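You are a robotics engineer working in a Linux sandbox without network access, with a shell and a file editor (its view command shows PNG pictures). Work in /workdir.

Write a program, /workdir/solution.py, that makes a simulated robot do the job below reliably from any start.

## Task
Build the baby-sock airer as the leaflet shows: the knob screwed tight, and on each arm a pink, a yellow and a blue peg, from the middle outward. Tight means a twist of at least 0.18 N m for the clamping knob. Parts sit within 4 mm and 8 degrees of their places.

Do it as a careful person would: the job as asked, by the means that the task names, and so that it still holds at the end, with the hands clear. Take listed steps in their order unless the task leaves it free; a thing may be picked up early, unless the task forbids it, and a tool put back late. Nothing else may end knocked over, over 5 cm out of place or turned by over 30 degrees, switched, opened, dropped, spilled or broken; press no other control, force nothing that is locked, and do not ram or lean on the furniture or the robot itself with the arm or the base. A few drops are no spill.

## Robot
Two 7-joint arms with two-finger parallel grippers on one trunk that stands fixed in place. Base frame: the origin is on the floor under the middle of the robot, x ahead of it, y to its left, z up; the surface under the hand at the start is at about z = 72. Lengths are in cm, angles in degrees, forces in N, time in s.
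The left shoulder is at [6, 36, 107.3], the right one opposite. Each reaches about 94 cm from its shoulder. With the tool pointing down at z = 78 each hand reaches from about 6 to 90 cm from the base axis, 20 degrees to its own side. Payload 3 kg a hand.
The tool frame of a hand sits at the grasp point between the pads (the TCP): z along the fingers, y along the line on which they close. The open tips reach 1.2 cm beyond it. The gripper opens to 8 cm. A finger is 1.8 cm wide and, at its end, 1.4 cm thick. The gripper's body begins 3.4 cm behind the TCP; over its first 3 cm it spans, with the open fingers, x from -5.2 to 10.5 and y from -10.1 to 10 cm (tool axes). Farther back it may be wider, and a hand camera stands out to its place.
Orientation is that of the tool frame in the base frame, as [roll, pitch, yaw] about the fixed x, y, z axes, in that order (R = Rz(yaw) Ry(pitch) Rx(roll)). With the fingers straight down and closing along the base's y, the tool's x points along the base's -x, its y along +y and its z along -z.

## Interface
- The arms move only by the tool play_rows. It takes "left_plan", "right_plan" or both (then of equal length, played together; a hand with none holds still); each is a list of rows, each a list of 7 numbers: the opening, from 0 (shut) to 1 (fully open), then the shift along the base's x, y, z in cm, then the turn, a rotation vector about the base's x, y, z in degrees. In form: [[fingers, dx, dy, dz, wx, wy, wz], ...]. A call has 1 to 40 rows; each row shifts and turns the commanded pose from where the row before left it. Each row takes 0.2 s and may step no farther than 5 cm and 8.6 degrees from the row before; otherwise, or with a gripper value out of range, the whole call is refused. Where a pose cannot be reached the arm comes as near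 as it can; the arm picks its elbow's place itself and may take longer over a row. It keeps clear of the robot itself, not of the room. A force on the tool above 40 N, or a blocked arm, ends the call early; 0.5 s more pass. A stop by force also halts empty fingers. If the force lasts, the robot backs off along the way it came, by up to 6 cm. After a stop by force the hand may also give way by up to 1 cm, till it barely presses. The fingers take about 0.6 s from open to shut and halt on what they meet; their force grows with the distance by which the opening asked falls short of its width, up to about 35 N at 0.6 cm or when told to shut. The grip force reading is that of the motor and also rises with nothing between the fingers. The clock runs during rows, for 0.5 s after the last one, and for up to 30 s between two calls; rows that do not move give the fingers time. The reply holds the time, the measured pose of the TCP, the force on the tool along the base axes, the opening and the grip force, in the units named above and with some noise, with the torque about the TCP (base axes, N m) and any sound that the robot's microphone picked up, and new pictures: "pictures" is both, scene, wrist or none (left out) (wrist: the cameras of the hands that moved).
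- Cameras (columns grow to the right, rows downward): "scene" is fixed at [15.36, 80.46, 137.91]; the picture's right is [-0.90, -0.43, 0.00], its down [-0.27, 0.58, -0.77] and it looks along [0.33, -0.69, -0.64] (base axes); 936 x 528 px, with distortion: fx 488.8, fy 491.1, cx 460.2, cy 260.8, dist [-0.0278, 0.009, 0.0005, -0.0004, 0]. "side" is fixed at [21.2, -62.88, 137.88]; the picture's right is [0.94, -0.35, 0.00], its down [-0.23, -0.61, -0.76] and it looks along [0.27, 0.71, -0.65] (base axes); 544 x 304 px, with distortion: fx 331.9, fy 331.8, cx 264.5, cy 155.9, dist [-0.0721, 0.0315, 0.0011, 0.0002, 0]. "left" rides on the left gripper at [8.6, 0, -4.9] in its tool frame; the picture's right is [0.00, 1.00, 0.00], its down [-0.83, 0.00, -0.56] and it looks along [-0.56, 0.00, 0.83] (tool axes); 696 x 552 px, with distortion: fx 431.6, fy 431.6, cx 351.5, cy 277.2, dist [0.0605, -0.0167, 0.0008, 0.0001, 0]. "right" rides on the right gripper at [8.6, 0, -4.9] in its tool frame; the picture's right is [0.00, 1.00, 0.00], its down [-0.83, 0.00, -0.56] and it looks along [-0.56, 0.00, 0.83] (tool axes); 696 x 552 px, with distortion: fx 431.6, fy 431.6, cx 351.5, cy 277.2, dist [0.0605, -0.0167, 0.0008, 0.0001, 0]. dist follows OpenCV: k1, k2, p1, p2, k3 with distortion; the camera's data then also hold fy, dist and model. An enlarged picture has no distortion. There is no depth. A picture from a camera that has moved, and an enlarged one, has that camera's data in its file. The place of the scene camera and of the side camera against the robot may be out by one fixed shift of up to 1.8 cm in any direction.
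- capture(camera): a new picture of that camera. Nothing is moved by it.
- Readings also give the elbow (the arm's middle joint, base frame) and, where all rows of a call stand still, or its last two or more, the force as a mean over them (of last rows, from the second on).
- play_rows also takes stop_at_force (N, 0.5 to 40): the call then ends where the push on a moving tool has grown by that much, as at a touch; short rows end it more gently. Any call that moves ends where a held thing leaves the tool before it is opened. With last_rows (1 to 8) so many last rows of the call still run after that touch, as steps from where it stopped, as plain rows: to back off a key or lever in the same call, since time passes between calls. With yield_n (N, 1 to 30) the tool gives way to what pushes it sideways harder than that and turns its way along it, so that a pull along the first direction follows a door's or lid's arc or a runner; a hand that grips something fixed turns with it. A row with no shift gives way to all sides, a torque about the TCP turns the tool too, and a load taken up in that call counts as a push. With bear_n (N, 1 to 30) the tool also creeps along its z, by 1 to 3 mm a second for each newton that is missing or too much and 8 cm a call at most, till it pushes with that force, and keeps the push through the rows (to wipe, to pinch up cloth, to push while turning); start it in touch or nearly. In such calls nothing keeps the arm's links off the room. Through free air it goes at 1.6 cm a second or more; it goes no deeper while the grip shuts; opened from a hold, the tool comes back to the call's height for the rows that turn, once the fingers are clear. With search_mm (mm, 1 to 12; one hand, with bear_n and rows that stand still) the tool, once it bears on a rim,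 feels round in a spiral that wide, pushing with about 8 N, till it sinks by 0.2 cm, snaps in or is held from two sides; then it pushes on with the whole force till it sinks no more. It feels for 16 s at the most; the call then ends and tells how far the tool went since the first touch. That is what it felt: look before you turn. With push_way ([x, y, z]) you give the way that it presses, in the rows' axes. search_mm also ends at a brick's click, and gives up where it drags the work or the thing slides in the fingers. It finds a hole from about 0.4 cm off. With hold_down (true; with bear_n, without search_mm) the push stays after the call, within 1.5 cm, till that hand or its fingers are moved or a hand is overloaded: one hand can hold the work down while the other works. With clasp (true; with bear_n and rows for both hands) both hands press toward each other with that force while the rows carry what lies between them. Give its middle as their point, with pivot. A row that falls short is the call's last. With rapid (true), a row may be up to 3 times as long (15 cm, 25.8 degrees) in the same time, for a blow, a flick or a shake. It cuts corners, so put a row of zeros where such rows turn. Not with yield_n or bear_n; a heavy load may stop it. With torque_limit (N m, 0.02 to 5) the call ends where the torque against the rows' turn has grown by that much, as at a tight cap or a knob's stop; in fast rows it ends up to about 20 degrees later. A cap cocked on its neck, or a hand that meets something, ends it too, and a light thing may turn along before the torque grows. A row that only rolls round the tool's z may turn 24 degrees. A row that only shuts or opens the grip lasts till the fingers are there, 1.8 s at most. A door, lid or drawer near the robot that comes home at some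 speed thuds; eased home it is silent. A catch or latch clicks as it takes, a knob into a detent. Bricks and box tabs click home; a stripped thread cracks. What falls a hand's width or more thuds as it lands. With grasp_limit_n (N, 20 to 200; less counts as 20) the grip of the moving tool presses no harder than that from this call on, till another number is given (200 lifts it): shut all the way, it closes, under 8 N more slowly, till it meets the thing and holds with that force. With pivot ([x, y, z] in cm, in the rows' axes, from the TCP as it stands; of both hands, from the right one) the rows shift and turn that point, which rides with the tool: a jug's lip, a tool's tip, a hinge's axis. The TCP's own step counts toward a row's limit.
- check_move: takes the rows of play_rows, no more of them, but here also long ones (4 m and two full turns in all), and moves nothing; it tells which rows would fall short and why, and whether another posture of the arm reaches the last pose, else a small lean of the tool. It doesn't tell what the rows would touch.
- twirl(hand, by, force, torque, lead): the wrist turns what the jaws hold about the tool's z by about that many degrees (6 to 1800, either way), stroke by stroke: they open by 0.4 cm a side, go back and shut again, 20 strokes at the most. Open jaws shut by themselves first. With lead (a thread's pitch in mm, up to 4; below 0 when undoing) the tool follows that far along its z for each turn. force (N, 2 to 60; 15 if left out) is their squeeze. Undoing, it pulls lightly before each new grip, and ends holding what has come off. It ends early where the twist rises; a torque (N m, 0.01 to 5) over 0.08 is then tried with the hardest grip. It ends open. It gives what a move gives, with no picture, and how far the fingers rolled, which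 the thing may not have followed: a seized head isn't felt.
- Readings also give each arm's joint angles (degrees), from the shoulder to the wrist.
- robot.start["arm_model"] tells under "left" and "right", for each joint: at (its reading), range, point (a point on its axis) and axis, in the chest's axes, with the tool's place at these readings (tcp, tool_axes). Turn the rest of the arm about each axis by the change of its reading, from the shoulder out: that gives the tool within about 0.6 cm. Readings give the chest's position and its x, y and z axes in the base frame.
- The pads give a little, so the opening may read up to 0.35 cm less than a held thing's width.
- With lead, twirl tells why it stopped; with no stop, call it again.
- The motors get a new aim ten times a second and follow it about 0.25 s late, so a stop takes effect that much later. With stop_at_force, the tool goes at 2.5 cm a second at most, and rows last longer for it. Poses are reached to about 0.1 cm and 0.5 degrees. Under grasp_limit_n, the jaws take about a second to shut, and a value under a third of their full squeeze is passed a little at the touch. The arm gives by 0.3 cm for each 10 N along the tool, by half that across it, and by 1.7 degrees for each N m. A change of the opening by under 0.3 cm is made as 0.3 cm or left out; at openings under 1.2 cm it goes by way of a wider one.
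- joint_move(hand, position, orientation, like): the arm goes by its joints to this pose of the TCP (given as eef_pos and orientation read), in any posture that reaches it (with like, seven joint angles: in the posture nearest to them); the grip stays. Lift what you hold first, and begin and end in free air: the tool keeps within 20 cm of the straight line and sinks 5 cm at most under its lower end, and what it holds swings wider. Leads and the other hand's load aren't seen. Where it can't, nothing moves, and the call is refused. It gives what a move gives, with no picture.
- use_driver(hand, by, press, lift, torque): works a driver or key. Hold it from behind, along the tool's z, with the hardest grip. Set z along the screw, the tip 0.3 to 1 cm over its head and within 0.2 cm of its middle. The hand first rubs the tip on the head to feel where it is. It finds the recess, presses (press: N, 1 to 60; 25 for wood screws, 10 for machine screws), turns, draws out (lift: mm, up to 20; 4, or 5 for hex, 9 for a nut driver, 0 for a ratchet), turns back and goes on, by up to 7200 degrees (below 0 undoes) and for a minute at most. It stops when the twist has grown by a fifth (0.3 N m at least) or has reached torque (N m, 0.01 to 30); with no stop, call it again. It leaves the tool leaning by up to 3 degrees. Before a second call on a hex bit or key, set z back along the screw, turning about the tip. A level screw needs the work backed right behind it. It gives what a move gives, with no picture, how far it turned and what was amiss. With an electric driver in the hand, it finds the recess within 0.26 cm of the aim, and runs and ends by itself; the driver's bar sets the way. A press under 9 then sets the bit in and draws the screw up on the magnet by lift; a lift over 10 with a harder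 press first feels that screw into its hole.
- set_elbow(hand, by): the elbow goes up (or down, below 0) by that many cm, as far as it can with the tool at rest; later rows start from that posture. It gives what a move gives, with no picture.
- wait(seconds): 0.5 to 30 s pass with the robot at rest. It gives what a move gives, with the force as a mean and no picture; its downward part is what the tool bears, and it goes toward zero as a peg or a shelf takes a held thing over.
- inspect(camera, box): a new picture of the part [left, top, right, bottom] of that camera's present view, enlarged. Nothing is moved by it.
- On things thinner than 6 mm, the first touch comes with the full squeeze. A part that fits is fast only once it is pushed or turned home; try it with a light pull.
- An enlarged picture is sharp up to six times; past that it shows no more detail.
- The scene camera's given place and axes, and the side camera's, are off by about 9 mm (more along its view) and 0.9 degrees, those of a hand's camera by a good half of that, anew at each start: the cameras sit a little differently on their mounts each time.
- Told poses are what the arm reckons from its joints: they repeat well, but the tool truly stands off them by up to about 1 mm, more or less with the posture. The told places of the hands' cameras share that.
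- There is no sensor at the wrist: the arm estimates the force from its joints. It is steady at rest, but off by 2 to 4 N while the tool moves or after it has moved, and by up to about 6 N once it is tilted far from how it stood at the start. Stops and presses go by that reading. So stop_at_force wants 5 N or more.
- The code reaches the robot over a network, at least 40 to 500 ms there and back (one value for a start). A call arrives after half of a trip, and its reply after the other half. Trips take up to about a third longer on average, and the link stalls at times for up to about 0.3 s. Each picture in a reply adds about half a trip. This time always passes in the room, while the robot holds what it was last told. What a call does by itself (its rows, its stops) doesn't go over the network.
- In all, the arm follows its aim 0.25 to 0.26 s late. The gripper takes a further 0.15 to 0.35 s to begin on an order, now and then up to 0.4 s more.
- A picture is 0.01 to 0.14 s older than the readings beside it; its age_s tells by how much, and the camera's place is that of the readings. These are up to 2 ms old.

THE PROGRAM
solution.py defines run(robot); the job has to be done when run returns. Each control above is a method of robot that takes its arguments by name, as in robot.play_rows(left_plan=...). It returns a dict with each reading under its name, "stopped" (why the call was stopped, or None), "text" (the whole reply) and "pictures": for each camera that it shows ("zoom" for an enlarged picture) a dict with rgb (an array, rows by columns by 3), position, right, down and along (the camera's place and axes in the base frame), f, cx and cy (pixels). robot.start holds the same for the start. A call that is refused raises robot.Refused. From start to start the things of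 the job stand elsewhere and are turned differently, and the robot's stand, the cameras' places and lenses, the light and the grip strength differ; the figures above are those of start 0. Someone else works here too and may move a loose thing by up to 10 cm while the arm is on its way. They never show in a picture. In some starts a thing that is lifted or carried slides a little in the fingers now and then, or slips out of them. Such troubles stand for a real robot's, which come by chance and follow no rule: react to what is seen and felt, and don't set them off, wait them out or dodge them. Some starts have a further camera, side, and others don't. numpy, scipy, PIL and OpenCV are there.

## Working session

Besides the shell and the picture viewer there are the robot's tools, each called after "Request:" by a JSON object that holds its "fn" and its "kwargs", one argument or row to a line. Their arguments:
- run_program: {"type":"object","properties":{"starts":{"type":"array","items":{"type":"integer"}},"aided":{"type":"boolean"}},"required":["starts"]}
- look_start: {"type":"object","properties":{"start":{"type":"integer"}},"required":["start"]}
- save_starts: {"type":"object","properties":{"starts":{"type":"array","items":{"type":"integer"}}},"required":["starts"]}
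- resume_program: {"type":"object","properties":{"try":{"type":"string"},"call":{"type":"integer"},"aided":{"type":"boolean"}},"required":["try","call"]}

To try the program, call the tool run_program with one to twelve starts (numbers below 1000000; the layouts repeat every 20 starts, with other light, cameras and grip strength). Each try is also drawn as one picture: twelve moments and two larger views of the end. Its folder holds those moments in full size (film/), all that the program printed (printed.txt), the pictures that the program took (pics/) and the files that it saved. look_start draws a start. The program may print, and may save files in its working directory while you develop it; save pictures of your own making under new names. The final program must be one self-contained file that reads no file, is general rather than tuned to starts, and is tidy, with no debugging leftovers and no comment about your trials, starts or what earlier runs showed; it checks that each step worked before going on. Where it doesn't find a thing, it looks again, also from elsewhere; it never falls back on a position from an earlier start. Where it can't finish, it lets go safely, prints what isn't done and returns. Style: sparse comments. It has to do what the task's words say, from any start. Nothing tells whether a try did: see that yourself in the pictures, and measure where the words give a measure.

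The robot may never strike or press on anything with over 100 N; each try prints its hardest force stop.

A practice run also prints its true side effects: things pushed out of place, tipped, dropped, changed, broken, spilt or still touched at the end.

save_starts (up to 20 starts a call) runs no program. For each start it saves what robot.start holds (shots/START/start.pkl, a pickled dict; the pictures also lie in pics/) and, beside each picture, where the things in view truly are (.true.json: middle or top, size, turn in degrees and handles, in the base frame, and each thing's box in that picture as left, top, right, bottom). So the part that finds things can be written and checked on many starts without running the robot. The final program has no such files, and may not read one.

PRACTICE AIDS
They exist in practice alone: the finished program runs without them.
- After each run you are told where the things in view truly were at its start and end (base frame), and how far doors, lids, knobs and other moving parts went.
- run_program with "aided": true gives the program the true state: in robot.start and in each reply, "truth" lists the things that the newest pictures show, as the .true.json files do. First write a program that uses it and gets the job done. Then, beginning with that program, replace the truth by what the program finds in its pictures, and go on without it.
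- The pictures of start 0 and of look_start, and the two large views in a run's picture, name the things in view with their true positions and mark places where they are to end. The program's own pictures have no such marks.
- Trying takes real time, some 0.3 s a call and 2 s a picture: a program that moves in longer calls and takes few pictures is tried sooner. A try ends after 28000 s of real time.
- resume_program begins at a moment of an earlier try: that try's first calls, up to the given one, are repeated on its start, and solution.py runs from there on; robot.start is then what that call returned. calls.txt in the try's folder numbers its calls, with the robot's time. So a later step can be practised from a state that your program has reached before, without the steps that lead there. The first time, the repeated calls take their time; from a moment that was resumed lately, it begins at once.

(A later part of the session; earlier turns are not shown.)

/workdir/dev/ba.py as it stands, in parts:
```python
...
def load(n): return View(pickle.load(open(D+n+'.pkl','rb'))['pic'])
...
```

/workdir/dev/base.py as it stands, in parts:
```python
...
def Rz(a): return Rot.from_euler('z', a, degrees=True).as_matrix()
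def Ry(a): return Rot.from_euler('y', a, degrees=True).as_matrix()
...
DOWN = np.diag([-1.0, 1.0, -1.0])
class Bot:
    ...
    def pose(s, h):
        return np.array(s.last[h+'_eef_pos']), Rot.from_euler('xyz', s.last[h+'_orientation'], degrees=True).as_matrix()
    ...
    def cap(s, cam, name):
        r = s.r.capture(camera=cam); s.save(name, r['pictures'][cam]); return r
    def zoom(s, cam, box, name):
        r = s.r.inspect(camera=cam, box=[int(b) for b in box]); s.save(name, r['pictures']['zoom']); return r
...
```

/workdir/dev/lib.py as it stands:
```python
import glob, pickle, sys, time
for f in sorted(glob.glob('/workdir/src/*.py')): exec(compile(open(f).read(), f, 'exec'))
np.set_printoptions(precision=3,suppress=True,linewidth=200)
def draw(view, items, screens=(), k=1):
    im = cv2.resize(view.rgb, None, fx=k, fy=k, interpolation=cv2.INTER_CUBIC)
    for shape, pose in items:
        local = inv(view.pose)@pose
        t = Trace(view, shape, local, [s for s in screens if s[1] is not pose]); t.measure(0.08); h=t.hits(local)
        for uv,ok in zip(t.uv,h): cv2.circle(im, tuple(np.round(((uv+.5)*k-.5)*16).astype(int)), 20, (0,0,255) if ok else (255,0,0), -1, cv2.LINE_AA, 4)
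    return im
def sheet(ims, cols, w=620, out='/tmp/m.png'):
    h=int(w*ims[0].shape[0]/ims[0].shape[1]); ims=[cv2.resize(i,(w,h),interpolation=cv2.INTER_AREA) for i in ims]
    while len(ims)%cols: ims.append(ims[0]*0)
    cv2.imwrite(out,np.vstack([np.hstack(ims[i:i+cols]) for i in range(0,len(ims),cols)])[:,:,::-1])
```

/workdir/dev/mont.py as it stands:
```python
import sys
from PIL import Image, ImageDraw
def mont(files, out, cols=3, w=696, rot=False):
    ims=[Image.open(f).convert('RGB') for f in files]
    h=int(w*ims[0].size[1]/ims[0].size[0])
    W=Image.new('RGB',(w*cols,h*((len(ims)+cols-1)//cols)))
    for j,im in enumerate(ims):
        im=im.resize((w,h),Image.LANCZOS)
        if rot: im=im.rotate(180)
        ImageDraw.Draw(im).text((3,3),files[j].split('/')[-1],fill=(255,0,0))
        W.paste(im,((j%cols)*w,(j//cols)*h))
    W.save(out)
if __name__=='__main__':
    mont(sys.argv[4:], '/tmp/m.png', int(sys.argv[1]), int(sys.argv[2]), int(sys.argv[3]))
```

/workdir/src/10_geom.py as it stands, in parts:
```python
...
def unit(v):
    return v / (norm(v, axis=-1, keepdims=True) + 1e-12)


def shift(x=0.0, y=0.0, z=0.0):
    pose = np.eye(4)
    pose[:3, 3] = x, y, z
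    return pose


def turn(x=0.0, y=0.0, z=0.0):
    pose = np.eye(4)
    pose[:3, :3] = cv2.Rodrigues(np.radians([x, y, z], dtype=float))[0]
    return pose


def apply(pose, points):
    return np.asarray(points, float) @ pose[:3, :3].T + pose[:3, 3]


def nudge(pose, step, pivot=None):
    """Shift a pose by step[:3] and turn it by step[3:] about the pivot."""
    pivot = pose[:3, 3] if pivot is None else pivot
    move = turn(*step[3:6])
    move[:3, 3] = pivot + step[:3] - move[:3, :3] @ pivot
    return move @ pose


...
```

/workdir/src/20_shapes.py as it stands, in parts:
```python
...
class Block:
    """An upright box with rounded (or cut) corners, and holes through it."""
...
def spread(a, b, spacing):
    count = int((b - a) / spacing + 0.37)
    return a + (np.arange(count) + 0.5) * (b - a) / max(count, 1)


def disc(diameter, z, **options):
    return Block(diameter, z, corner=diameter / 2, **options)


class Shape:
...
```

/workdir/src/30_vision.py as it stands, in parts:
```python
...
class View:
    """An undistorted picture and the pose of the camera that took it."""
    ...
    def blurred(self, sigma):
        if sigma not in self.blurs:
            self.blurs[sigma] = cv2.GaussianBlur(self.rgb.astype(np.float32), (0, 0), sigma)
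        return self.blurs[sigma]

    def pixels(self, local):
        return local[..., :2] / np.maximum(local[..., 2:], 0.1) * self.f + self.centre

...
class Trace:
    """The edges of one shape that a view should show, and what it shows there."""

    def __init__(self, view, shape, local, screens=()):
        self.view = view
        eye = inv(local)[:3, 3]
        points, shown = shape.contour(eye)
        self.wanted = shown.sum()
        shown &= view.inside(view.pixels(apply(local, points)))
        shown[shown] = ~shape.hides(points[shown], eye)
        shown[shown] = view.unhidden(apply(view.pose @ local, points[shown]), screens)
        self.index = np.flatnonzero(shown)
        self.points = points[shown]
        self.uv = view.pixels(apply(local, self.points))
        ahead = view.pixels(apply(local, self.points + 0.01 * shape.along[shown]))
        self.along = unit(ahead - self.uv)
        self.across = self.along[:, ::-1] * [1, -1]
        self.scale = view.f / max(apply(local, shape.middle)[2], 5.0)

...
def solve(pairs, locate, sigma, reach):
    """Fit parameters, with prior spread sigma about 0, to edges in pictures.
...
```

View /tmp/m.png

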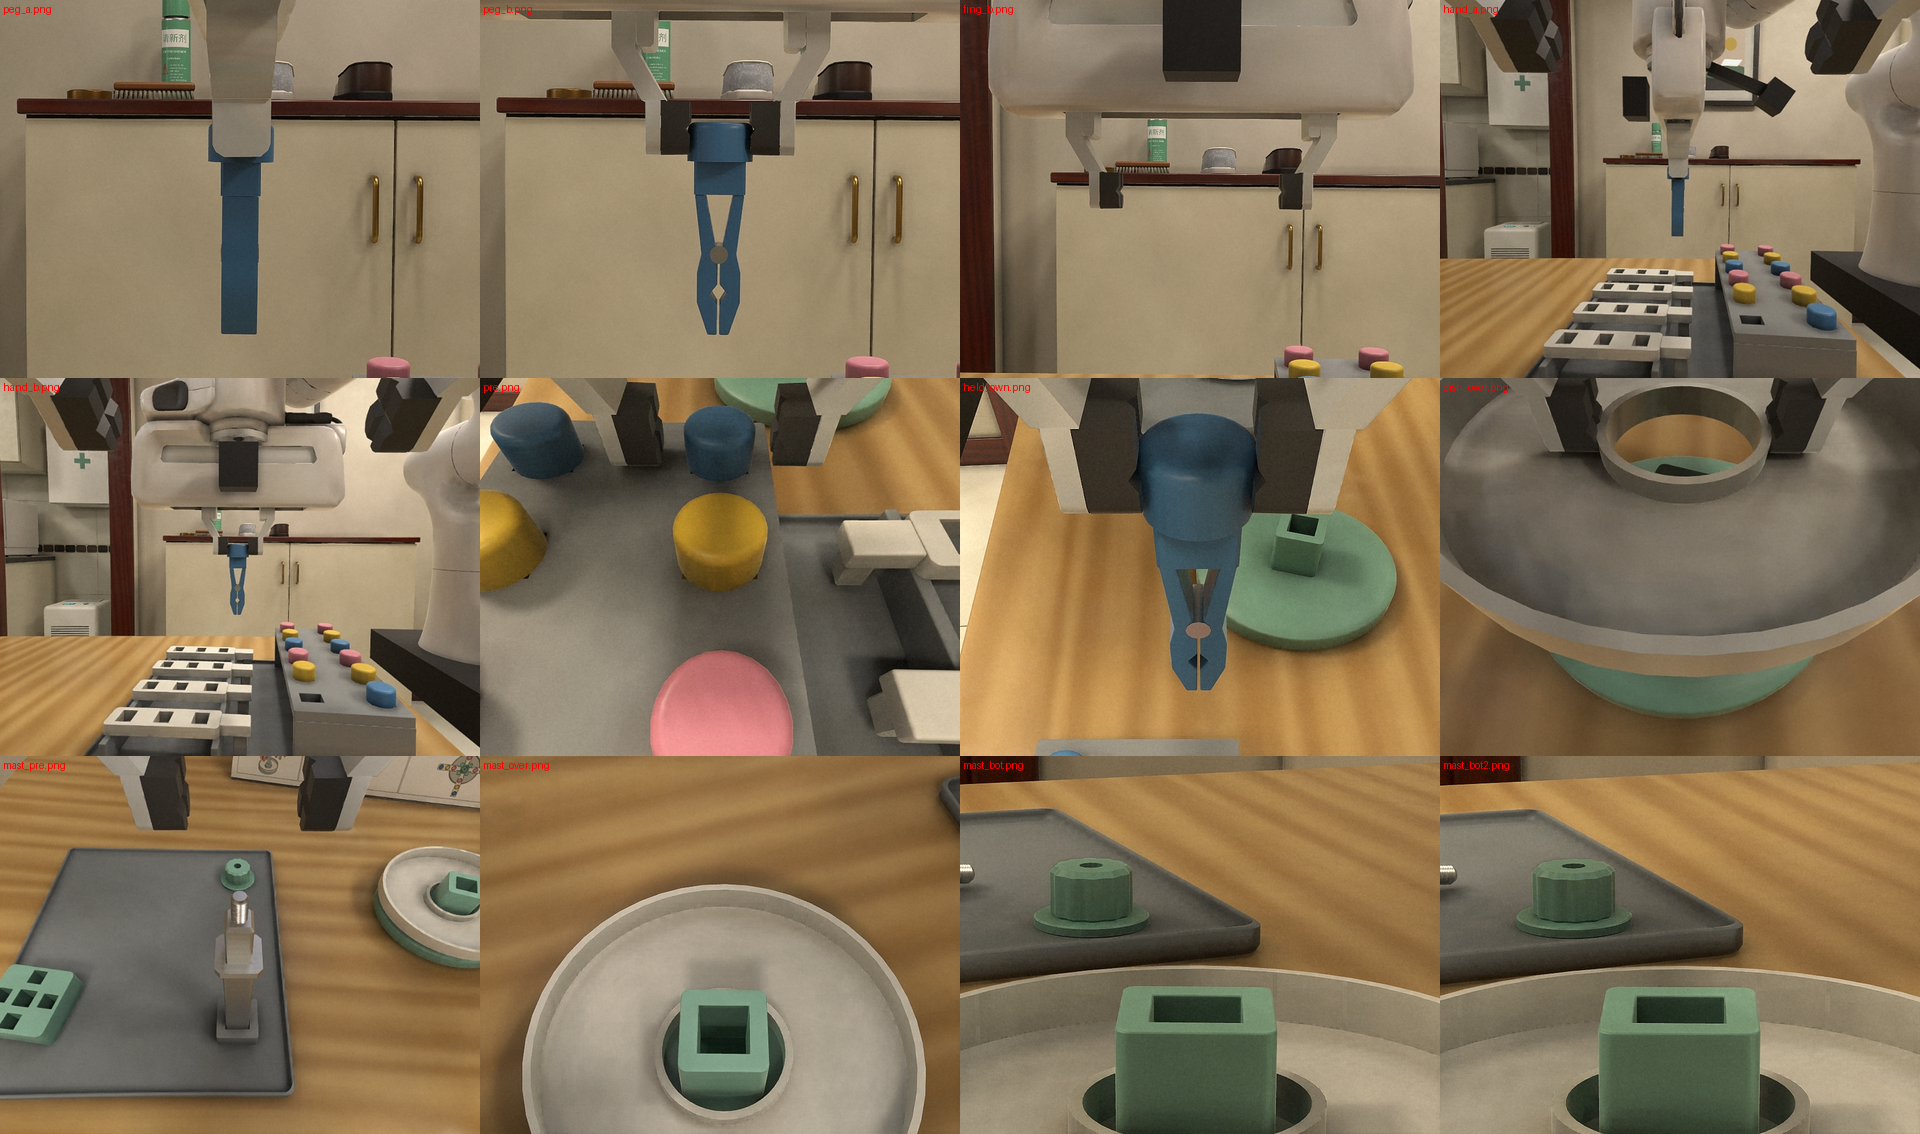

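```bash
cd /workdir/runs/004_start0; grep -n STOP printed.txt | cut -c1-150; sed -n 50,62p calls.txt | tr '\n' ';'; python3 -c "
import pickle
s=pickle.load(open('mast_pre.pkl','rb')); print(s['state']['text']); print(s['pic']['position'])
s=pickle.load(open('dish_done.pkl','rb')); print(s['state']['left_joint angles'])
"
```

```text
20:STOP stopped in row 15 (right hand): the force on the tool changed by as much as was asked; the commanded pose now lies on the row's line, as far a
23:STOP stopped in row 13 (left hand): the force on the tool changed by as much as was asked; the commanded pose now lies on the row's line, as far al
29:STOP stopped in row 12 (left hand): the force on the tool changed by as much as was asked; the commanded pose now lies on the row's line, as far al
50 63.0 s capture;51 66.0 s play_rows;52 67.2 s play_rows;53 68.7 s play_rows;54 68.8 s capture;55 71.8 s play_rows;56 73.5 s play_rows;57 75.8 s play_rows;58 76.6 s play_rows;59 76.7 s capture;60 78.9 s play_rows;61 80.1 s play_rows;62 82.3 s play_rows;t: 76.6
left_eef_pos: [32.77, 31.53, 93.99]
left_orientation: [-179.9, -0.1, -178.2]
left_ft_force: [-0.1, -1.0, 0.5]
left_torque: [0.13, 0.19, -0.14]
left_gripper_width: 3.55
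left_grasp_force: 0.0
left_joint angles: [44.8, -50.7, -46.5, 173.8, -43.0, 55.1, 41.1]
left_elbow: [-4.59, 54.99, 131.68]
right_eef_pos: [45.01, -24.99, 99.96]
right_orientation: [-179.6, -0.2, -90.0]
right_ft_force: [1.9, 0.9, 0.7]
right_torque: [-0.09, 0.17, -0.11]
right_gripper_width: 7.99
right_grasp_force: 0.3
right_joint angles: [8.6, -19.4, 7.4, 150.7, 2.9, 48.3, -76.3]
right_elbow: [3.1, -35.4, 139.8]
left joints allow a turn about the tool's z of: [180.0, -70.0]
chest position: [0.0, -0.0, 107.3]
chest axes: [[1.0, 0.0, 0.0], [0.0, 1.0, 0.0002], [0.0, -0.0002, 1.0]]
[24.23 31.31 98.89]
[44.1, 13.0, -10.3, 139.7, 4.7, 27.4, -59.7]
```

```bash
cd /workdir; cat >> dev/base.py <<'EOF'
    def both(s, gl, gr, step=4.5, ang=8.3):
        D={}
        for h,(p,R) in (('left',gl),('right',gr)):
            p0,R0=s.pose(h); D[h]=(np.array(p,float)-p0, Rot.from_matrix(R@R0.T).as_rotvec(degrees=True))
        n=int(max(1,*[np.ceil(np.linalg.norm(d)/step) for d,w in D.values()],*[np.ceil(np.linalg.norm(w)/ang) for d,w in D.values()]))
        s.last=s.r.play_rows(**{h+'_plan':[[s.open[h]]+[float(x) for x in np.r_[d,w]/n]]*n for h,(d,w) in D.items()})
EOF
cat dev/base.py > solution.py; cat >> solution.py <<'EOF'
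def run(robot):
    b = Bot(robot); t0=time.time()
    L,Rr='left','right'
    seq=[(([54,30,111],Ry(32)@DOWN),([54,-22,109],Ry(32)@DOWN),1),
         (([48,22,104],Rz(70)@Ry(10)@DOWN),([48,-26,100],Rz(70)@Ry(10)@DOWN),0.5),
         (([48,32,104],Rz(-70)@Ry(10)@DOWN),([48,-15,100],Rz(-70)@Ry(10)@DOWN),0.2)]
    for i,(gl,gr,o) in enumerate(seq):
        b.open={L:o,Rr:o}
        b.both(gl,gr); t1=time.time()
        for h in (L,Rr):
            b.cap(h,'s%d%s'%(i,h[0]))
            if i: b.zoom(h,[176,276,526,552],'f%d%s'%(i,h[0]))
        print(b.last['t'],round(t1-t0,1),round(time.time()-t0,1))
    r=robot.check_move(left_plan=[[1,-22,3,-18,0,0,0],[1,0,0,0,0,0,-170],[1,20,0,0,0,0,0]])
    pickle.dump(r,open('check.pkl','wb'))
    print(round(t0%10000))
EOF
```

```text
(no output)
```

Request:
{"fn": "run_program", "kwargs": {
  "starts": [0,4,18,39],
  "aided": true
}}

```text
start 0: the program ran to its end; ended at 9 s after 14 calls; force stops 0; side effects: none; picture: runs/005_start0/film.png
truly, at the start (base frame, cm): weighted airer foot middle [46.9, 9.1, 74.3], turned -20.0 degrees; drip dish middle [46.3, 44.0, 73.4], turned -88.0 degrees; square mast middle [32.8, 31.6, 80.8], turned -88.0 degrees; square hub middle [33.9, 49.4, 73.6], turned 83.0 degrees; airer arm middle [50.3, -11.7, 74.4], turned -4.0 degrees; pink hanging peg middle [32.7, -17.5, 76.4], turned -94.0 degrees; yellow hanging peg middle [38.5, -13.9, 76.4], turned -94.0 degrees; blue hanging peg middle [33.2, -9.5, 76.4], turned -94.0 degrees; airer arm middle [49.9, -17.6, 74.4], turned -4.0 degrees; pink hanging peg middle [31.9, -29.5, 76.4], turned -94.0 degrees; yellow hanging peg middle [37.8, -25.9, 76.4], turned -94.0 degrees; blue hanging peg middle [32.4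, -21.5, 76.4], turned -94.0 degrees; airer arm middle [49.5, -23.6, 74.4], turned -4.0 degrees; pink hanging peg middle [38.3, -17.9, 76.4], turned -94.0 degrees; yellow hanging peg middle [32.9, -13.5, 76.4], turned -94.0 degrees; blue hanging peg middle [38.8, -9.9, 76.4], turned -94.0 degrees
truly, at the end (base frame, cm): weighted airer foot middle [46.9, 9.1, 74.3], turned -20.0 degrees; drip dish middle [46.3, 44.0, 73.4], turned -88.0 degrees; square mast middle [32.8, 31.6, 80.8], turned -88.0 degrees; square hub middle [33.9, 49.4, 73.6], turned 83.0 degrees; airer arm middle [50.3, -11.7, 74.4], turned -4.0 degrees; pink hanging peg middle [32.7, -17.5, 76.4], turned -94.0 degrees; yellow hanging peg middle [38.5, -13.9, 76.4], turned -94.0 degrees; blue hanging peg middle [33.2, -9.5, 76.4], turned -94.0 degrees; airer arm middle [49.9, -17.6, 74.4], turned -4.0 degrees; pink hanging peg middle [31.9, -29.5, 76.4], turned -94.0 degrees; yellow hanging peg middle [37.8, -25.9, 76.4], turned -94.0 degrees; blue hanging peg middle [32.4, -21.5, 76.4], turned -94.0 degrees; airer arm middle [49.5, -23.6, 74.4], turned -4.0 degrees; pink hanging peg middle [38.3, -17.9, 76.4], turned -94.0 degrees; yellow hanging peg middle [32.9, -13.5, 76.4], turned -94.0 degrees; blue hanging peg middle [38.8, -9.9, 76.4], turned -94.0 degrees
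1.7 2.0 5.5
4.3 8.3 13.9
8.8 18.2 24.4
6128

start 4: the program ran to its end; ended at 12 s after 14 calls; force stops 0; side effects: none; picture: runs/005_start4/film.png
truly, at the start (base frame, cm): weighted airer foot middle [59.2, 5.7, 74.3], turned -177.0 degrees; drip dish middle [63.0, 35.0, 73.4], turned -90.0 degrees; square mast middle [49.1, 23.0, 80.8], turned -90.0 degrees; square hub middle [49.5, 30.5, 73.6], turned 53.0 degrees; airer arm middle [62.2, -22.6, 74.4], turned 1.0 degrees; pink hanging peg middle [45.1, -29.8, 76.4], turned -89.0 degrees; yellow hanging peg middle [50.6, -25.7, 76.4], turned -89.0 degrees; blue hanging peg middle [45.0, -21.8, 76.4], turned -89.0 degrees; airer arm middle [62.2, -28.6, 74.4], turned 1.0 degrees; pink hanging peg middle [45.2, -41.8, 76.4], turned -89.0 degrees; yellow hanging peg middle [50.7, -37.7, 76.4], turned -89.0 degrees; blue hanging peg middle [45.1, -33.8, 76.4], turned -89.0 degrees; airer arm middle [62.3, -34.6, 74.4], turned 1.0 degrees; pink hanging peg middle [50.7, -29.7, 76.4], turned -89.0 degrees; yellow hanging peg middle [45.0, -25.8, 76.4], turned -89.0 degrees; blue hanging peg middle [50.6, -21.7, 76.4], turned -89.0 degrees
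truly, at the end (base frame, cm): weighted airer foot middle [59.2, 5.7, 74.3], turned -177.0 degrees; drip dish middle [63.0, 35.0, 73.4], turned -90.0 degrees; square mast middle [49.1, 23.0, 80.8], turned -90.0 degrees; square hub middle [49.5, 30.5, 73.6], turned 53.0 degrees; airer arm middle [62.2, -22.6, 74.4], turned 1.0 degrees; pink hanging peg middle [45.1, -29.8, 76.4], turned -89.0 degrees; yellow hanging peg middle [50.6, -25.7, 76.4], turned -89.0 degrees; blue hanging peg middle [45.0, -21.8, 76.4], turned -89.0 degrees; airer arm middle [62.2, -28.6, 74.4], turned 1.0 degrees; pink hanging peg middle [45.2, -41.8, 76.4], turned -89.0 degrees; yellow hanging peg middle [50.7, -37.7, 76.4], turned -89.0 degrees; blue hanging peg middle [45.1, -33.8, 76.4], turned -89.0 degrees; airer arm middle [62.3, -34.6, 74.4], turned 1.0 degrees; pink hanging peg middle [50.7, -29.7, 76.4], turned -89.0 degrees; yellow hanging peg middle [45.0, -25.8, 76.4], turned -89.0 degrees; blue hanging peg middle [50.6, -21.7, 76.4], turned -89.0 degrees
1.7 1.9 6.0
5.0 8.8 16.2
10.6 21.0 28.4
6131

start 18: the program ran to its end; ended at 13 s after 14 calls; force stops 0; side effects: none; picture: runs/005_start18/film.png
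truly, at the start (base frame, cm): weighted airer foot middle [55.4, 25.8, 74.3], turned -34.0 degrees; drip dish middle [57.0, 55.1, 73.4], turned -92.0 degrees; square mast middle [42.8, 43.5, 80.8], turned -92.0 degrees; square hub middle [42.8, 59.3, 73.6], turned -3.0 degrees; airer arm middle [58.8, -0.1, 74.4], turned 4.0 degrees; pink hanging peg middle [42.1, -8.2, 76.4], turned -86.0 degrees; yellow hanging peg middle [47.5, -3.8, 76.4], turned -86.0 degrees; blue hanging peg middle [41.6, -0.2, 76.4], turned -86.0 degrees; airer arm middle [59.2, -6.1, 74.4], turned 4.0 degrees; pink hanging peg middle [42.9, -20.2, 76.4], turned -86.0 degrees; yellow hanging peg middle [48.2, -15.8, 76.4], turned -86.0 degrees; blue hanging peg middle [42.4, -12.2, 76.4], turned -86.0 degrees; airer arm middle [59.6, -12.1, 74.4], turned 4.0 degrees; pink hanging peg middle [47.7, -7.8, 76.4], turned -86.0 degrees; yellow hanging peg middle [41.9, -4.2, 76.4], turned -86.0 degrees; blue hanging peg middle [47.2, 0.2, 76.4], turned -86.0 degrees
truly, at the end (base frame, cm): weighted airer foot middle [55.4, 25.8, 74.3], turned -34.0 degrees; drip dish middle [57.0, 55.1, 73.4], turned -92.0 degrees; square mast middle [42.8, 43.5, 80.8], turned -92.0 degrees; square hub middle [42.8, 59.3, 73.6], turned -3.0 degrees; airer arm middle [58.8, -0.1, 74.4], turned 4.0 degrees; pink hanging peg middle [42.1, -8.2, 76.4], turned -86.0 degrees; yellow hanging peg middle [47.5, -3.8, 76.4], turned -86.0 degrees; blue hanging peg middle [41.6, -0.2, 76.4], turned -86.0 degrees; airer arm middle [59.2, -6.1, 74.4], turned 4.0 degrees; pink hanging peg middle [42.9, -20.2, 76.4], turned -86.0 degrees; yellow hanging peg middle [48.2, -15.8, 76.4], turned -86.0 degrees; blue hanging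 peg middle [42.4, -12.2, 76.4], turned -86.0 degrees; airer arm middle [59.6, -12.1, 74.4], turned 4.0 degrees; pink hanging peg middle [47.7, -7.8, 76.4], turned -86.0 degrees; yellow hanging peg middle [41.9, -4.2, 76.4], turned -86.0 degrees; blue hanging peg middle [47.2, 0.2, 76.4], turned -86.0 degrees
2.3 2.6 6.7
6.3 10.1 17.7
11.6 22.2 29.2
6128

start 39: the program ran to its end; ended at 16 s after 14 calls; force stops 0; side effects: none; picture: runs/005_start39/film.png
truly, at the start (base frame, cm): weighted airer foot middle [41.2, -2.9, 74.3], turned 26.0 degrees; drip dish middle [46.9, 34.8, 73.4], turned -90.0 degrees; square mast middle [33.0, 22.8, 80.8], turned -90.0 degrees; square hub middle [31.6, 37.0, 73.6], turned 66.0 degrees; airer arm middle [47.7, -21.7, 74.4], turned 6.0 degrees; pink hanging peg middle [31.4, -30.5, 76.4], turned -84.0 degrees; yellow hanging peg middle [36.6, -25.9, 76.4], turned -84.0 degrees; blue hanging peg middle [30.6, -22.6, 76.4], turned -84.0 degrees; airer arm middle [48.4, -27.6, 74.4], turned 6.0 degrees; pink hanging peg middle [32.8, -42.4, 76.4], turned -84.0 degrees; yellow hanging peg middle [37.9, -37.9, 76.4], turned -84.0 degrees; blue hanging peg middle [31.9, -34.5, 76.4], turned -84.0 degrees; airer arm middle [49.0, -33.6, 74.4], turned 6.0 degrees; pink hanging peg middle [37.0, -29.9, 76.4], turned -84.0 degrees; yellow hanging peg middle [31.0, -26.5, 76.4], turned -84.0 degrees; blue hanging peg middle [36.1, -22.0, 76.4], turned -84.0 degrees
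truly, at the end (base frame, cm): weighted airer foot middle [41.2, -2.9, 74.3], turned 26.0 degrees; drip dish middle [46.9, 34.8, 73.4], turned -90.0 degrees; square mast middle [33.0, 22.8, 80.8], turned -90.0 degrees; square hub middle [31.6, 37.0, 73.6], turned 66.0 degrees; airer arm middle [47.7, -21.7, 74.4], turned 6.0 degrees; pink hanging peg middle [31.4, -30.5, 76.4], turned -84.0 degrees; yellow hanging peg middle [36.6, -25.9, 76.4], turned -84.0 degrees; blue hanging peg middle [30.6, -22.6, 76.4], turned -84.0 degrees; airer arm middle [48.4, -27.6, 74.4], turned 6.0 degrees; pink hanging peg middle [32.8, -42.4, 76.4], turned -84.0 degrees; yellow hanging peg middle [37.9, -37.9, 76.4], turned -84.0 degrees; blue hanging peg middle [31.9, -34.5, 76.4], turned -84.0 degrees; airer arm middle [49.0, -33.6, 74.4], turned 6.0 degrees; pink hanging peg middle [37.0, -29.9, 76.4], turned -84.0 degrees; yellow hanging peg middle [31.0, -26.5, 76.4], turned -84.0 degrees; blue hanging peg middle [36.1, -22.0, 76.4], turned -84.0 degrees
2.4 2.6 6.5
6.4 9.6 18.2
13.2 23.0 31.3
6131
```

```bash
cd /workdir; ls runs; python3 -c "
import pickle,glob
print(pickle.load(open(glob.glob('runs/*/check.pkl')[0],'rb')))"
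```

```text
002_start0
003_start0
004_start0
005_start0
005_start18
005_start39
005_start4
{'stopped': None, 'text': "left hand would fall short: row 1, 2, 3 (row 1: the arm would meet the robot's body; short by 6.7 cm and 0.0 degrees; another posture of the arm reaches the last pose)", 'left hand would fall short': "row 1, 2, 3 (row 1: the arm would meet the robot's body; short by 6.7 cm and 0.0 degrees; another posture of the arm reaches the last pose)", 'truth': [{'name': 'weighted airer foot', 'centre': [59.2, 5.7, 74.3], 'size': [14.4, 14.4, 4.6], 'yaw': -177.0, 'tilt': 0, 'foot_top_z': [72.0, 76.6]}, {'name': 'drip dish', 'centre': [63.0, 35.0, 73.4], 'size': [15.1, 15.1, 1.8], 'yaw': -90.0, 'tilt': 0, 'foot_top_z': [72.5, 74.3]}, {'name': 'square mast', 'centre': [49.1, 23.0, 80.8], 'size': [2.6, 2.6, 16.7], 'yaw': -90.0, 'tilt': 0, 'foot_top_z': [72.5, 89.2]}, {'name': 'square hub', 'centre': [49.5, 30.5, 73.6], 'size': [5.9, 5.9, 2.2], 'yaw': 53.0, 'tilt': 0, 'foot_top_z': [72.5, 74.7]}, {'name': 'airer arm', 'centre': [62.2, -22.6, 74.4], 'size': [12.9, 2.8, 3.0], 'yaw': 1.0, 'tilt': 0, 'foot_top_z': [72.9, 75.9]}, {'name': 'pink hanging peg', 'centre': [45.1, -29.8, 76.4], 'size': [2.2, 2.2, 7.1], 'yaw': -89.0, 'tilt': 0, 'foot_top_z': [72.9, 80.0]}, {'name': 'yellow hanging peg', 'centre': [50.6, -25.7, 76.4], 'size': [2.2, 2.2, 7.1], 'yaw': -89.0, 'tilt': 0, 'foot_top_z': [72.9, 80.0]}, {'name': 'blue hanging peg', 'centre': [45.0, -21.8, 76.4], 'size': [2.2, 2.2, 7.1], 'yaw': -89.0, 'tilt': 0, 'foot_top_z': [72.9, 80.0]}, {'name': 'airer arm', 'centre': [62.2, -28.6, 74.4], 'size': [12.9, 2.8, 3.0], 'yaw': 1.0, 'tilt': 0, 'foot_top_z': [72.9, 75.9]}, {'name': 'pink hanging peg', 'centre': [45.2, -41.8, 76.4], 'size': [2.2, 2.2, 7.1], 'yaw': -89.0, 'tilt':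 0, 'foot_top_z': [72.9, 80.0]}, {'name': 'yellow hanging peg', 'centre': [50.7, -37.7, 76.4], 'size': [2.2, 2.2, 7.1], 'yaw': -89.0, 'tilt': 0, 'foot_top_z': [72.9, 80.0]}, {'name': 'blue hanging peg', 'centre': [45.1, -33.8, 76.4], 'size': [2.2, 2.2, 7.1], 'yaw': -89.0, 'tilt': 0, 'foot_top_z': [72.9, 80.0]}, {'name': 'airer arm', 'centre': [62.3, -34.6, 74.4], 'size': [12.9, 2.8, 3.0], 'yaw': 1.0, 'tilt': 0, 'foot_top_z': [72.9, 75.9]}, {'name': 'pink hanging peg', 'centre': [50.7, -29.7, 76.4], 'size': [2.2, 2.2, 7.1], 'yaw': -89.0, 'tilt': 0, 'foot_top_z': [72.9, 80.0]}, {'name': 'yellow hanging peg', 'centre': [45.0, -25.8, 76.4], 'size': [2.2, 2.2, 7.1], 'yaw': -89.0, 'tilt': 0, 'foot_top_z': [72.9, 80.0]}, {'name': 'blue hanging peg', 'centre': [50.6, -21.7, 76.4], 'size': [2.2, 2.2, 7.1], 'yaw': -89.0, 'tilt': 0, 'foot_top_z': [72.9, 80.0]}], 'pictures': {}}
```

```bash
cd /workdir/runs; python3 ../dev/mont.py 4 450 0 005_start{0,4,18,39}/s0l.png 005_start{0,4,18,39}/s0r.png; cp /tmp/m.png /tmp/m1.png; python3 -c "
import cv2,numpy as np
ims=[cv2.imread(f) for f in ['005_start0/f1r.png','005_start0/f2r.png','004_start0/peg_b.png']]
ims=[(255*(i/255.)**0.6).astype('uint8')[:549] for i in ims]
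ims[2]=ims[2][:,200:500]
cv2.imwrite('/tmp/m.png',np.hstack(ims))"
```

```text
(no output)
```

View /tmp/m1.png

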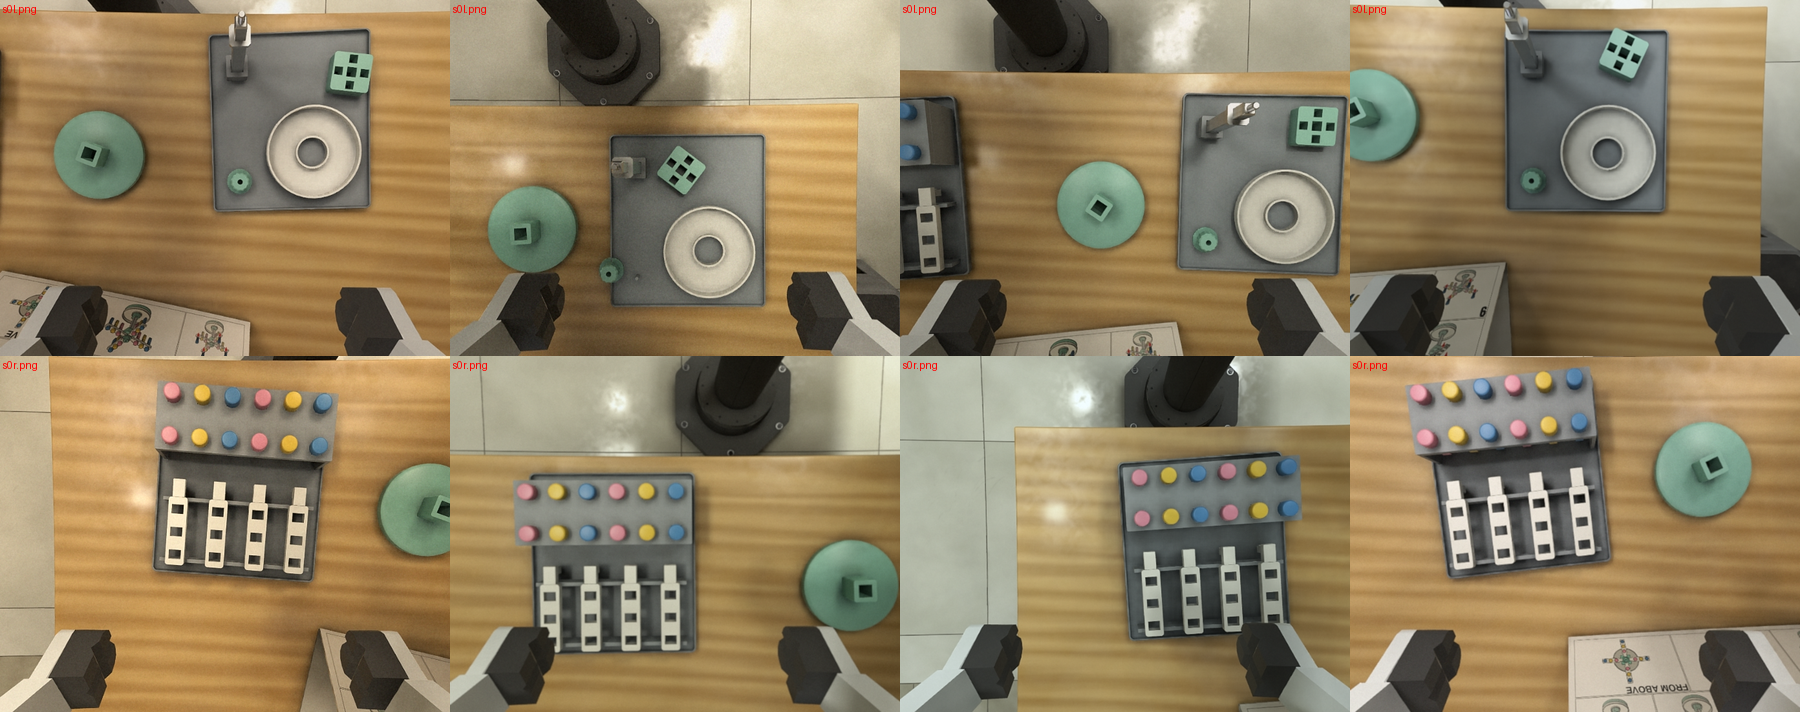

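View /tmp/m.png

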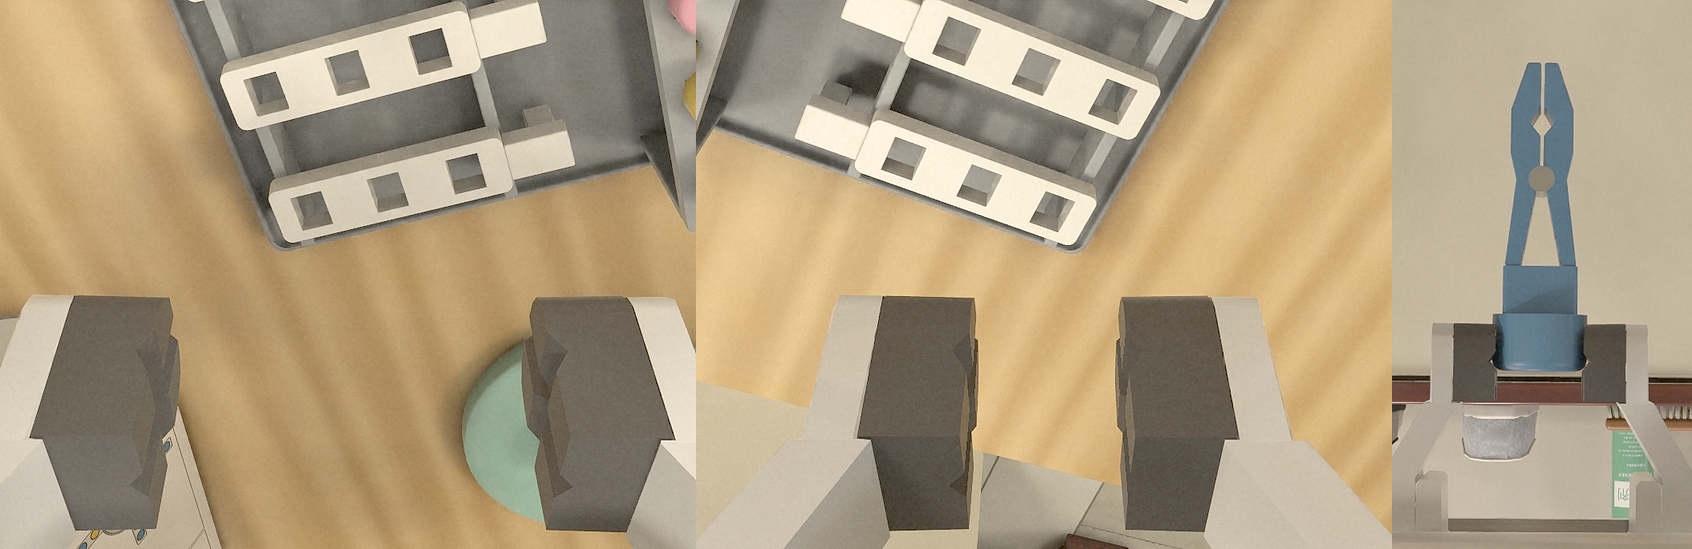

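```bash
cd /workdir; cat >> src/20_shapes.py <<'EOF'

def stroke(a, b, face_a, face_b, spacing):
    a, b = np.array(a, float), np.array(b, float)
    return [[*(a + s * unit(b - a)), *face_a, *face_b, 0] for s in spread(0, norm(b - a), spacing)]


def peg_shape():
    outer = [(0.78, -1.12), (0.57, -2.85), (0.71, -3.6), (0.71, -4.65), (0.36, -5.8), (0.05, -5.8)]
    sides = list(zip(outer, outer[1:])) + [((0.14, -2.85), (0.44, -1.12))]
    lines = []
    for ((y0, z0), (y1, z1)), x, s in itertools.product(sides, (0.6, -0.6), (1, -1)):
        out = unit(np.array([0, s * (z0 - z1), y1 - y0]))
        lines += stroke((x, s * y0, z0), (x, s * y1, z1), np.sign(x) * EX, out, 0.12)
    for s in (1, -1):
        lines += stroke((-0.6, s * 0.36, -5.8), (0.6, s * 0.36, -5.8), (0, s * 0.96, -0.29), -EZ, 0.12)
    return Shape([disc(2.2, (0, 1.3), edges="s", fillet=0.2),
                  disc(2.2, (0.7, 1.3), edges="t", fillet=0.25),
                  disc(2.2, (0, 0.5), edges="b"),
                  Block((1.3, 1.7), (-1.12, 0), edges="bs"),
                  Block((1.2, 1.3), (-2.2, -1.12), edges=""),
                  Block((1.2, 1.1), (-5.1, -2.2), edges=""),
                  Block((1.2, 1.4), (-4.65, -3.6), edges=""),
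                  Block((1.2, 0.7), (-5.8, -5.1), edges="")], 0.15, lines)


TRAY_FLOOR, RAIL_TOP, RACK_TOP = 0.5, 2.9, 6.7
FOOT_TOP, SOCKET_FLOOR, SOCKET_TOP = 1.6, 1.6, 4.6
COLLAR_TOP, SPIGOT_TOP, STUD_TOP = 12.07, 15.15, 16.7
HUB_TOP, MORTISE, ARM_TOP = 2.2, 2.0, 0.98
SLOTS = {"pink": 3.65, "yellow": 7.05, "blue": 10.45}

FOOT = Shape([disc(14.4, (0, 1.33), fillet=0.2, edges="t"),
              Block(3.2, (FOOT_TOP, SOCKET_TOP), corner=0.3, fillet=0.03,
                    holes=[Block(1.87, (FOOT_TOP, SOCKET_TOP), edges="t")])], 0.2)
DISH = Shape([disc(15.02, (0.4, 1.8), edges="ts", holes=[disc(14.38, (0.4, 1.8), edges="t")]),
              disc(5.4, (0.4, 1.0), edges="t", holes=[disc(4.76, (0, 1.0), edges="tb")]),
              disc(14.4, (0, 0.4), edges="", holes=[disc(4.76, (0, 0.4), edges="")])], 0.35)
MAST = Shape([Block(1.8, (0, 11.57), corner=0.1, cut=True, bevel=(0.15, 0), edges="bs"),
              Block(2.6, (11.57, COLLAR_TOP), corner=0.28, cut=True),
              Block(1.4, (COLLAR_TOP, SPIGOT_TOP), corner=0.08, cut=True, bevel=(0, 0.17), edges="ts"),
              disc(0.8, (SPIGOT_TOP, STUD_TOP), bevel=(0, 0.1), edges="ts")], 0.25)
HUB = Shape([Block(5.9, (0, HUB_TOP), corner=0.5, fillet=0.03,
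                   holes=[Block(1.47, (0, HUB_TOP), edges="tb")]
                   + [Block(1.25, (0, HUB_TOP), at=MORTISE * a[:2], edges="tb") for a in (EX, EY, -EX, -EY)])], 0.2)
KNOB = Shape([disc(4.2, (0, 0.37), fillet=0.05),
              disc(2.94, (0.37, 2.2), bevel=(0, 0.2), edges="ts", holes=[disc(0.86, (0, 2.2), edges="t")])], 0.17)
ARM = Shape([Block(1.12, (-2, 0), bevel=(0.15, 0), edges="bs"),
             Block((2.7, 1.8), (0, ARM_TOP), at=(0.5, 0), corner=0.05, fillet=0.05),
             Block((10.2, 2.8), (0, ARM_TOP), at=(6.95, 0), corner=0.45, fillet=0.03,
                   holes=[Block((1.38, 1.78), (0, ARM_TOP), at=(x, 0), edges="tb") for x in SLOTS.values()])], 0.2)
PEG = peg_shape()

EOF
cat >> src/30_vision.py <<'EOF'

class Fit:
    def __init__(self, pose, hits, spread):
        self.pose, self.count, self.spread = pose, len(hits), spread
        self.share = hits.sum() / max(len(hits), 25)


def fit(view, shape, pose, sigma, reach, screens=()):
    pivot, back = apply(pose, shape.middle), inv(view.pose)
    x, cov, hits = solve([(view, shape, screens)], lambda x: [back @ nudge(pose, x, pivot)], sigma, reach)
    return Fit(nudge(pose, x, pivot), hits[0], np.sqrt(np.diag(cov)))


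def edge_directions(view, sigma):
    """Per pixel, the doubled angle of the edge near it, as a vector."""
    picture = np.log(view.blurred(max(0.8, sigma * 0.6)) + 40)
    gx, gy = (cv2.Sobel(picture, -1, *d, scale=1 / 8) for d in ((1, 0), (0, 1)))
    field = np.dstack([(gx * gx - gy * gy).sum(2), (2 * gx * gy).sum(2), (gx * gx + gy * gy).sum(2)])
    field = cv2.GaussianBlur(field / (np.sqrt(field[..., 2:]) + 1e-4), (0, 0), sigma)
    return field[..., :2] / (field[..., 2:] + 0.05 / sigma)


def sweep(view, shape, poses, radius, screens=(), keep=6):
    """Slide each pose over the table; return those whose edges match best."""
    if not poses:
        return []
    distance = np.median([norm(apply(p, shape.middle) - view.pose[:3, 3]) for p in poses])
    field = edge_directions(view, max(1.0, round(0.13 * view.f / distance, 1)))
    steps = np.arange(-radius, radius + 0.01, 0.28)
    offsets = np.array([(x, y, 0) for x in steps for y in steps])
    moves = np.float32(offsets @ view.pose[:3, :3])[:, None]
    back, ranked = inv(view.pose), []
    for pose in poses:
        trace = Trace(view, shape, back @ pose, screens, most=130)
        if len(trace.uv) < 15:
            continue
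        uv = np.float32(view.pixels(np.float32(apply(back @ pose, trace.points)) + moves))
        nx, ny = trace.across.T
        wanted = np.float32(np.c_[nx * nx - ny * ny, 2 * nx * ny]).ravel()
        scores = cv2.remap(field, uv, None, cv2.INTER_NEAREST).reshape(len(moves), -1) @ wanted
        ranked.append((scores.max() / (len(nx) + 12), shift(*offsets[scores.argmax()]) @ pose))
    ranked.sort(key=lambda entry: -entry[0])
    kept = []
    for score, pose in ranked:
        if score < 0.1 or len(kept) == keep:
            break
        if all(norm(apply(pose, shape.corners) - apply(p, shape.corners), axis=1).max() > 0.7 for p in kept):
            kept.append(pose)
    return kept

EOF
python3 - <<'EOF'
s=open('/workdir/src/30_vision.py').read()
s=s.replace("def __init__(self, view, shape, local, screens=()):","def __init__(self, view, shape, local, screens=(), most=None):")
s=s.replace("""        self.wanted = shown.sum()
""","""        if most:
            shown &= np.arange(len(shown)) * 0.618034 % 1 < most / max(shown.sum(), 1)
""")
open('/workdir/src/30_vision.py','w').write(s)
EOF
cat > dev/fing.py <<'EOF'
exec(open('/workdir/dev/lib.py').read())
import json
NOM=shift(8.6,0,-4.87); NOM[:3,:3]=np.array([[0,1,0],[-0.8269,0,-0.5623],[-0.5623,0,0.8269]]).T
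NOM[:3,:3]=Rotation.from_matrix(NOM[:3,:3]).as_matrix()
def load(n):
    d=pickle.load(open(n+'.pkl','rb')); v=View(d['pic']); v.state=d['state']; return v
v=load('runs/005_start0/f2r'); w=v.state['right_gripper_width']
def bp(uv,axis,val,s):
    d=NOM[:3,:3]@np.r_[(np.array(uv)-v.centre)/v.f,1]; c=NOM[:3,3]; p=c+d*(val-c[axis])/d[axis]; p[1]-=s*w/2; return p
LN=[]
for s,(At,Ap,Bn,Bf,Ci,Di,Do,Et,Ep,F0,F1) in ((-1,[(187,302),(164,436),(164,436),(194,530),(272,529),(276,297),(144,295),(138,305),(107,437),(154,440),(10,548)]),(1,[(515,304),(543,438),(532,439),(508,531),(428,530),(424,297),(562,298),(566,305),(597,440),(542,442),(688,548)])):
    LN+=[[bp(At,0,.87,s),bp(Ap,0,.87,s)],[bp(Bn,0,.87,s),bp(Bf,0,-.87,s)],[bp(Bf,0,-.87,s),bp(Ci,0,-.87,s)],[bp(Di,0,.8,s),bp(Do,0,.8,s)],[bp(Et,0,.87,s),bp(Ep,0,.87,s)],[bp(F0,0,.87,s),bp(F1,0,1.0,s)]]
LN=np.array(LN); 
def truth(i):
    seen={}
    for f in glob.glob(f'shots/{i%20}/pics/*.true.json'):
        for t in json.load(open(f))['things']: seen[(t['name'],tuple(t['centre']))]=t
    out=[]
    for t in seen.values():
        x,y,z=t['centre']; n=t['name']; r=turn(z=t['yaw'])
        if 'foot' in n: out.append((FOOT,shift(x,y,72)@r))
        if 'dish' in n: out.append((DISH,shift(x,y,72.5)@r))
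        if 'mast' in n: out.append((MAST,shift(x,y,72.5)@r))
        if 'hub' in n: out.append((HUB,shift(x,y,72.5)@r))
        if ' arm' in n: out.append((ARM,shift(x,y,74.9)@r@shift(-5.6)))
        if 'peg' in n: out.append((PEG,shift(x,y,78.7)@r))
    return out
def fshape(l): return Shape([Block(0.01,(-9,-8.99),edges='')],0.06,sum([stroke(a,b,n:=unit(np.cross(b-a,np.cross(b-a,a-NOM[:3,3]))),unit(-n+0.05*np.cross(unit(b-a),n)),0.06) for a,b in l],[]))
FB=Shape([Block((2.0,1.7),(-0.7,1.3),at=(0,.75),edges=''),Block((2.3,2.2),(-4,-0.6),at=(0,1.8),edges='')],1)
if __name__=='__main__':
  data=[]
  for st in (0,4,18,39):
    for h in ('left','right'):
        V=[load(f'runs/005_start{st}/s{i}{h[0]}') for i in range(3)]
        th=[t for t in truth(st) if t[0] is not PEG and (t[0] is FOOT or (t[0] is ARM)==(h=='right'))]
        def scr(v):
            T=v.told@inv(NOM); w=v.state[h+'_gripper_width']; return [(FB,T@turn(z=a)@shift(y=w/2)) for a in (0,180)]
        pairs=[(v,s,scr(v)+[q for q in th if q[1] is not p]) for v in V for s,p in th]
        def loc(x):
            m=nudge(np.eye(4),x[:6]); return [inv(v.told@m)@nudge(p,np.r_[x[6+3*j:8+3*j],0,0,0,x[8+3*j]]) for v in V for j,(s,p) in enumerate(th)]
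        x,cov,hits=solve(pairs,loc,[.4,.4,.4,.5,.5,.5]+[.1,.1,.5]*len(th),1.2)
        print(st,h,x[:6],np.sqrt(np.diag(cov))[:6],round(np.concatenate(hits).mean(),2))
        data.append((st,h,x[:6]))
  pickle.dump(data,open('dev/mounts.pkl','wb'))
EOF
time python3 dev/fing.py
```

```text
0 left [ 0.243 -0.283  0.118  0.137 -0.141 -0.43 ] [0.009 0.008 0.01  0.01  0.013 0.031] 0.82
0 right [ 0.119  0.044  0.111  0.019 -0.301  0.036] [0.011 0.014 0.011 0.022 0.017 0.094] 0.94
4 left [ 0.219  0.113 -0.159  0.35  -0.42   0.229] [0.008 0.009 0.009 0.012 0.012 0.031] 0.85
4 right [ 0.295  0.013 -0.041 -0.08   0.167 -0.341] [0.016 0.013 0.013 0.019 0.023 0.078] 0.86
18 left [0.071 0.116 0.554 0.152 0.135 0.39 ] [0.013 0.013 0.011 0.016 0.016 0.049] 0.85
18 right [-0.061  0.116 -0.453  0.162  0.248 -0.452] [0.011 0.012 0.014 0.017 0.015 0.057] 0.91
39 left [ 0.11   0.503  1.286  0.65  -0.115 -0.142] [0.012 0.007 0.008 0.011 0.017 0.031] 0.83
39 right [-0.177  0.151  0.742 -0.324  0.017  0.446] [0.01  0.012 0.011 0.019 0.015 0.061] 0.92
real	0m4.417s
user	0m7.302s
sys	0m0.209s
```

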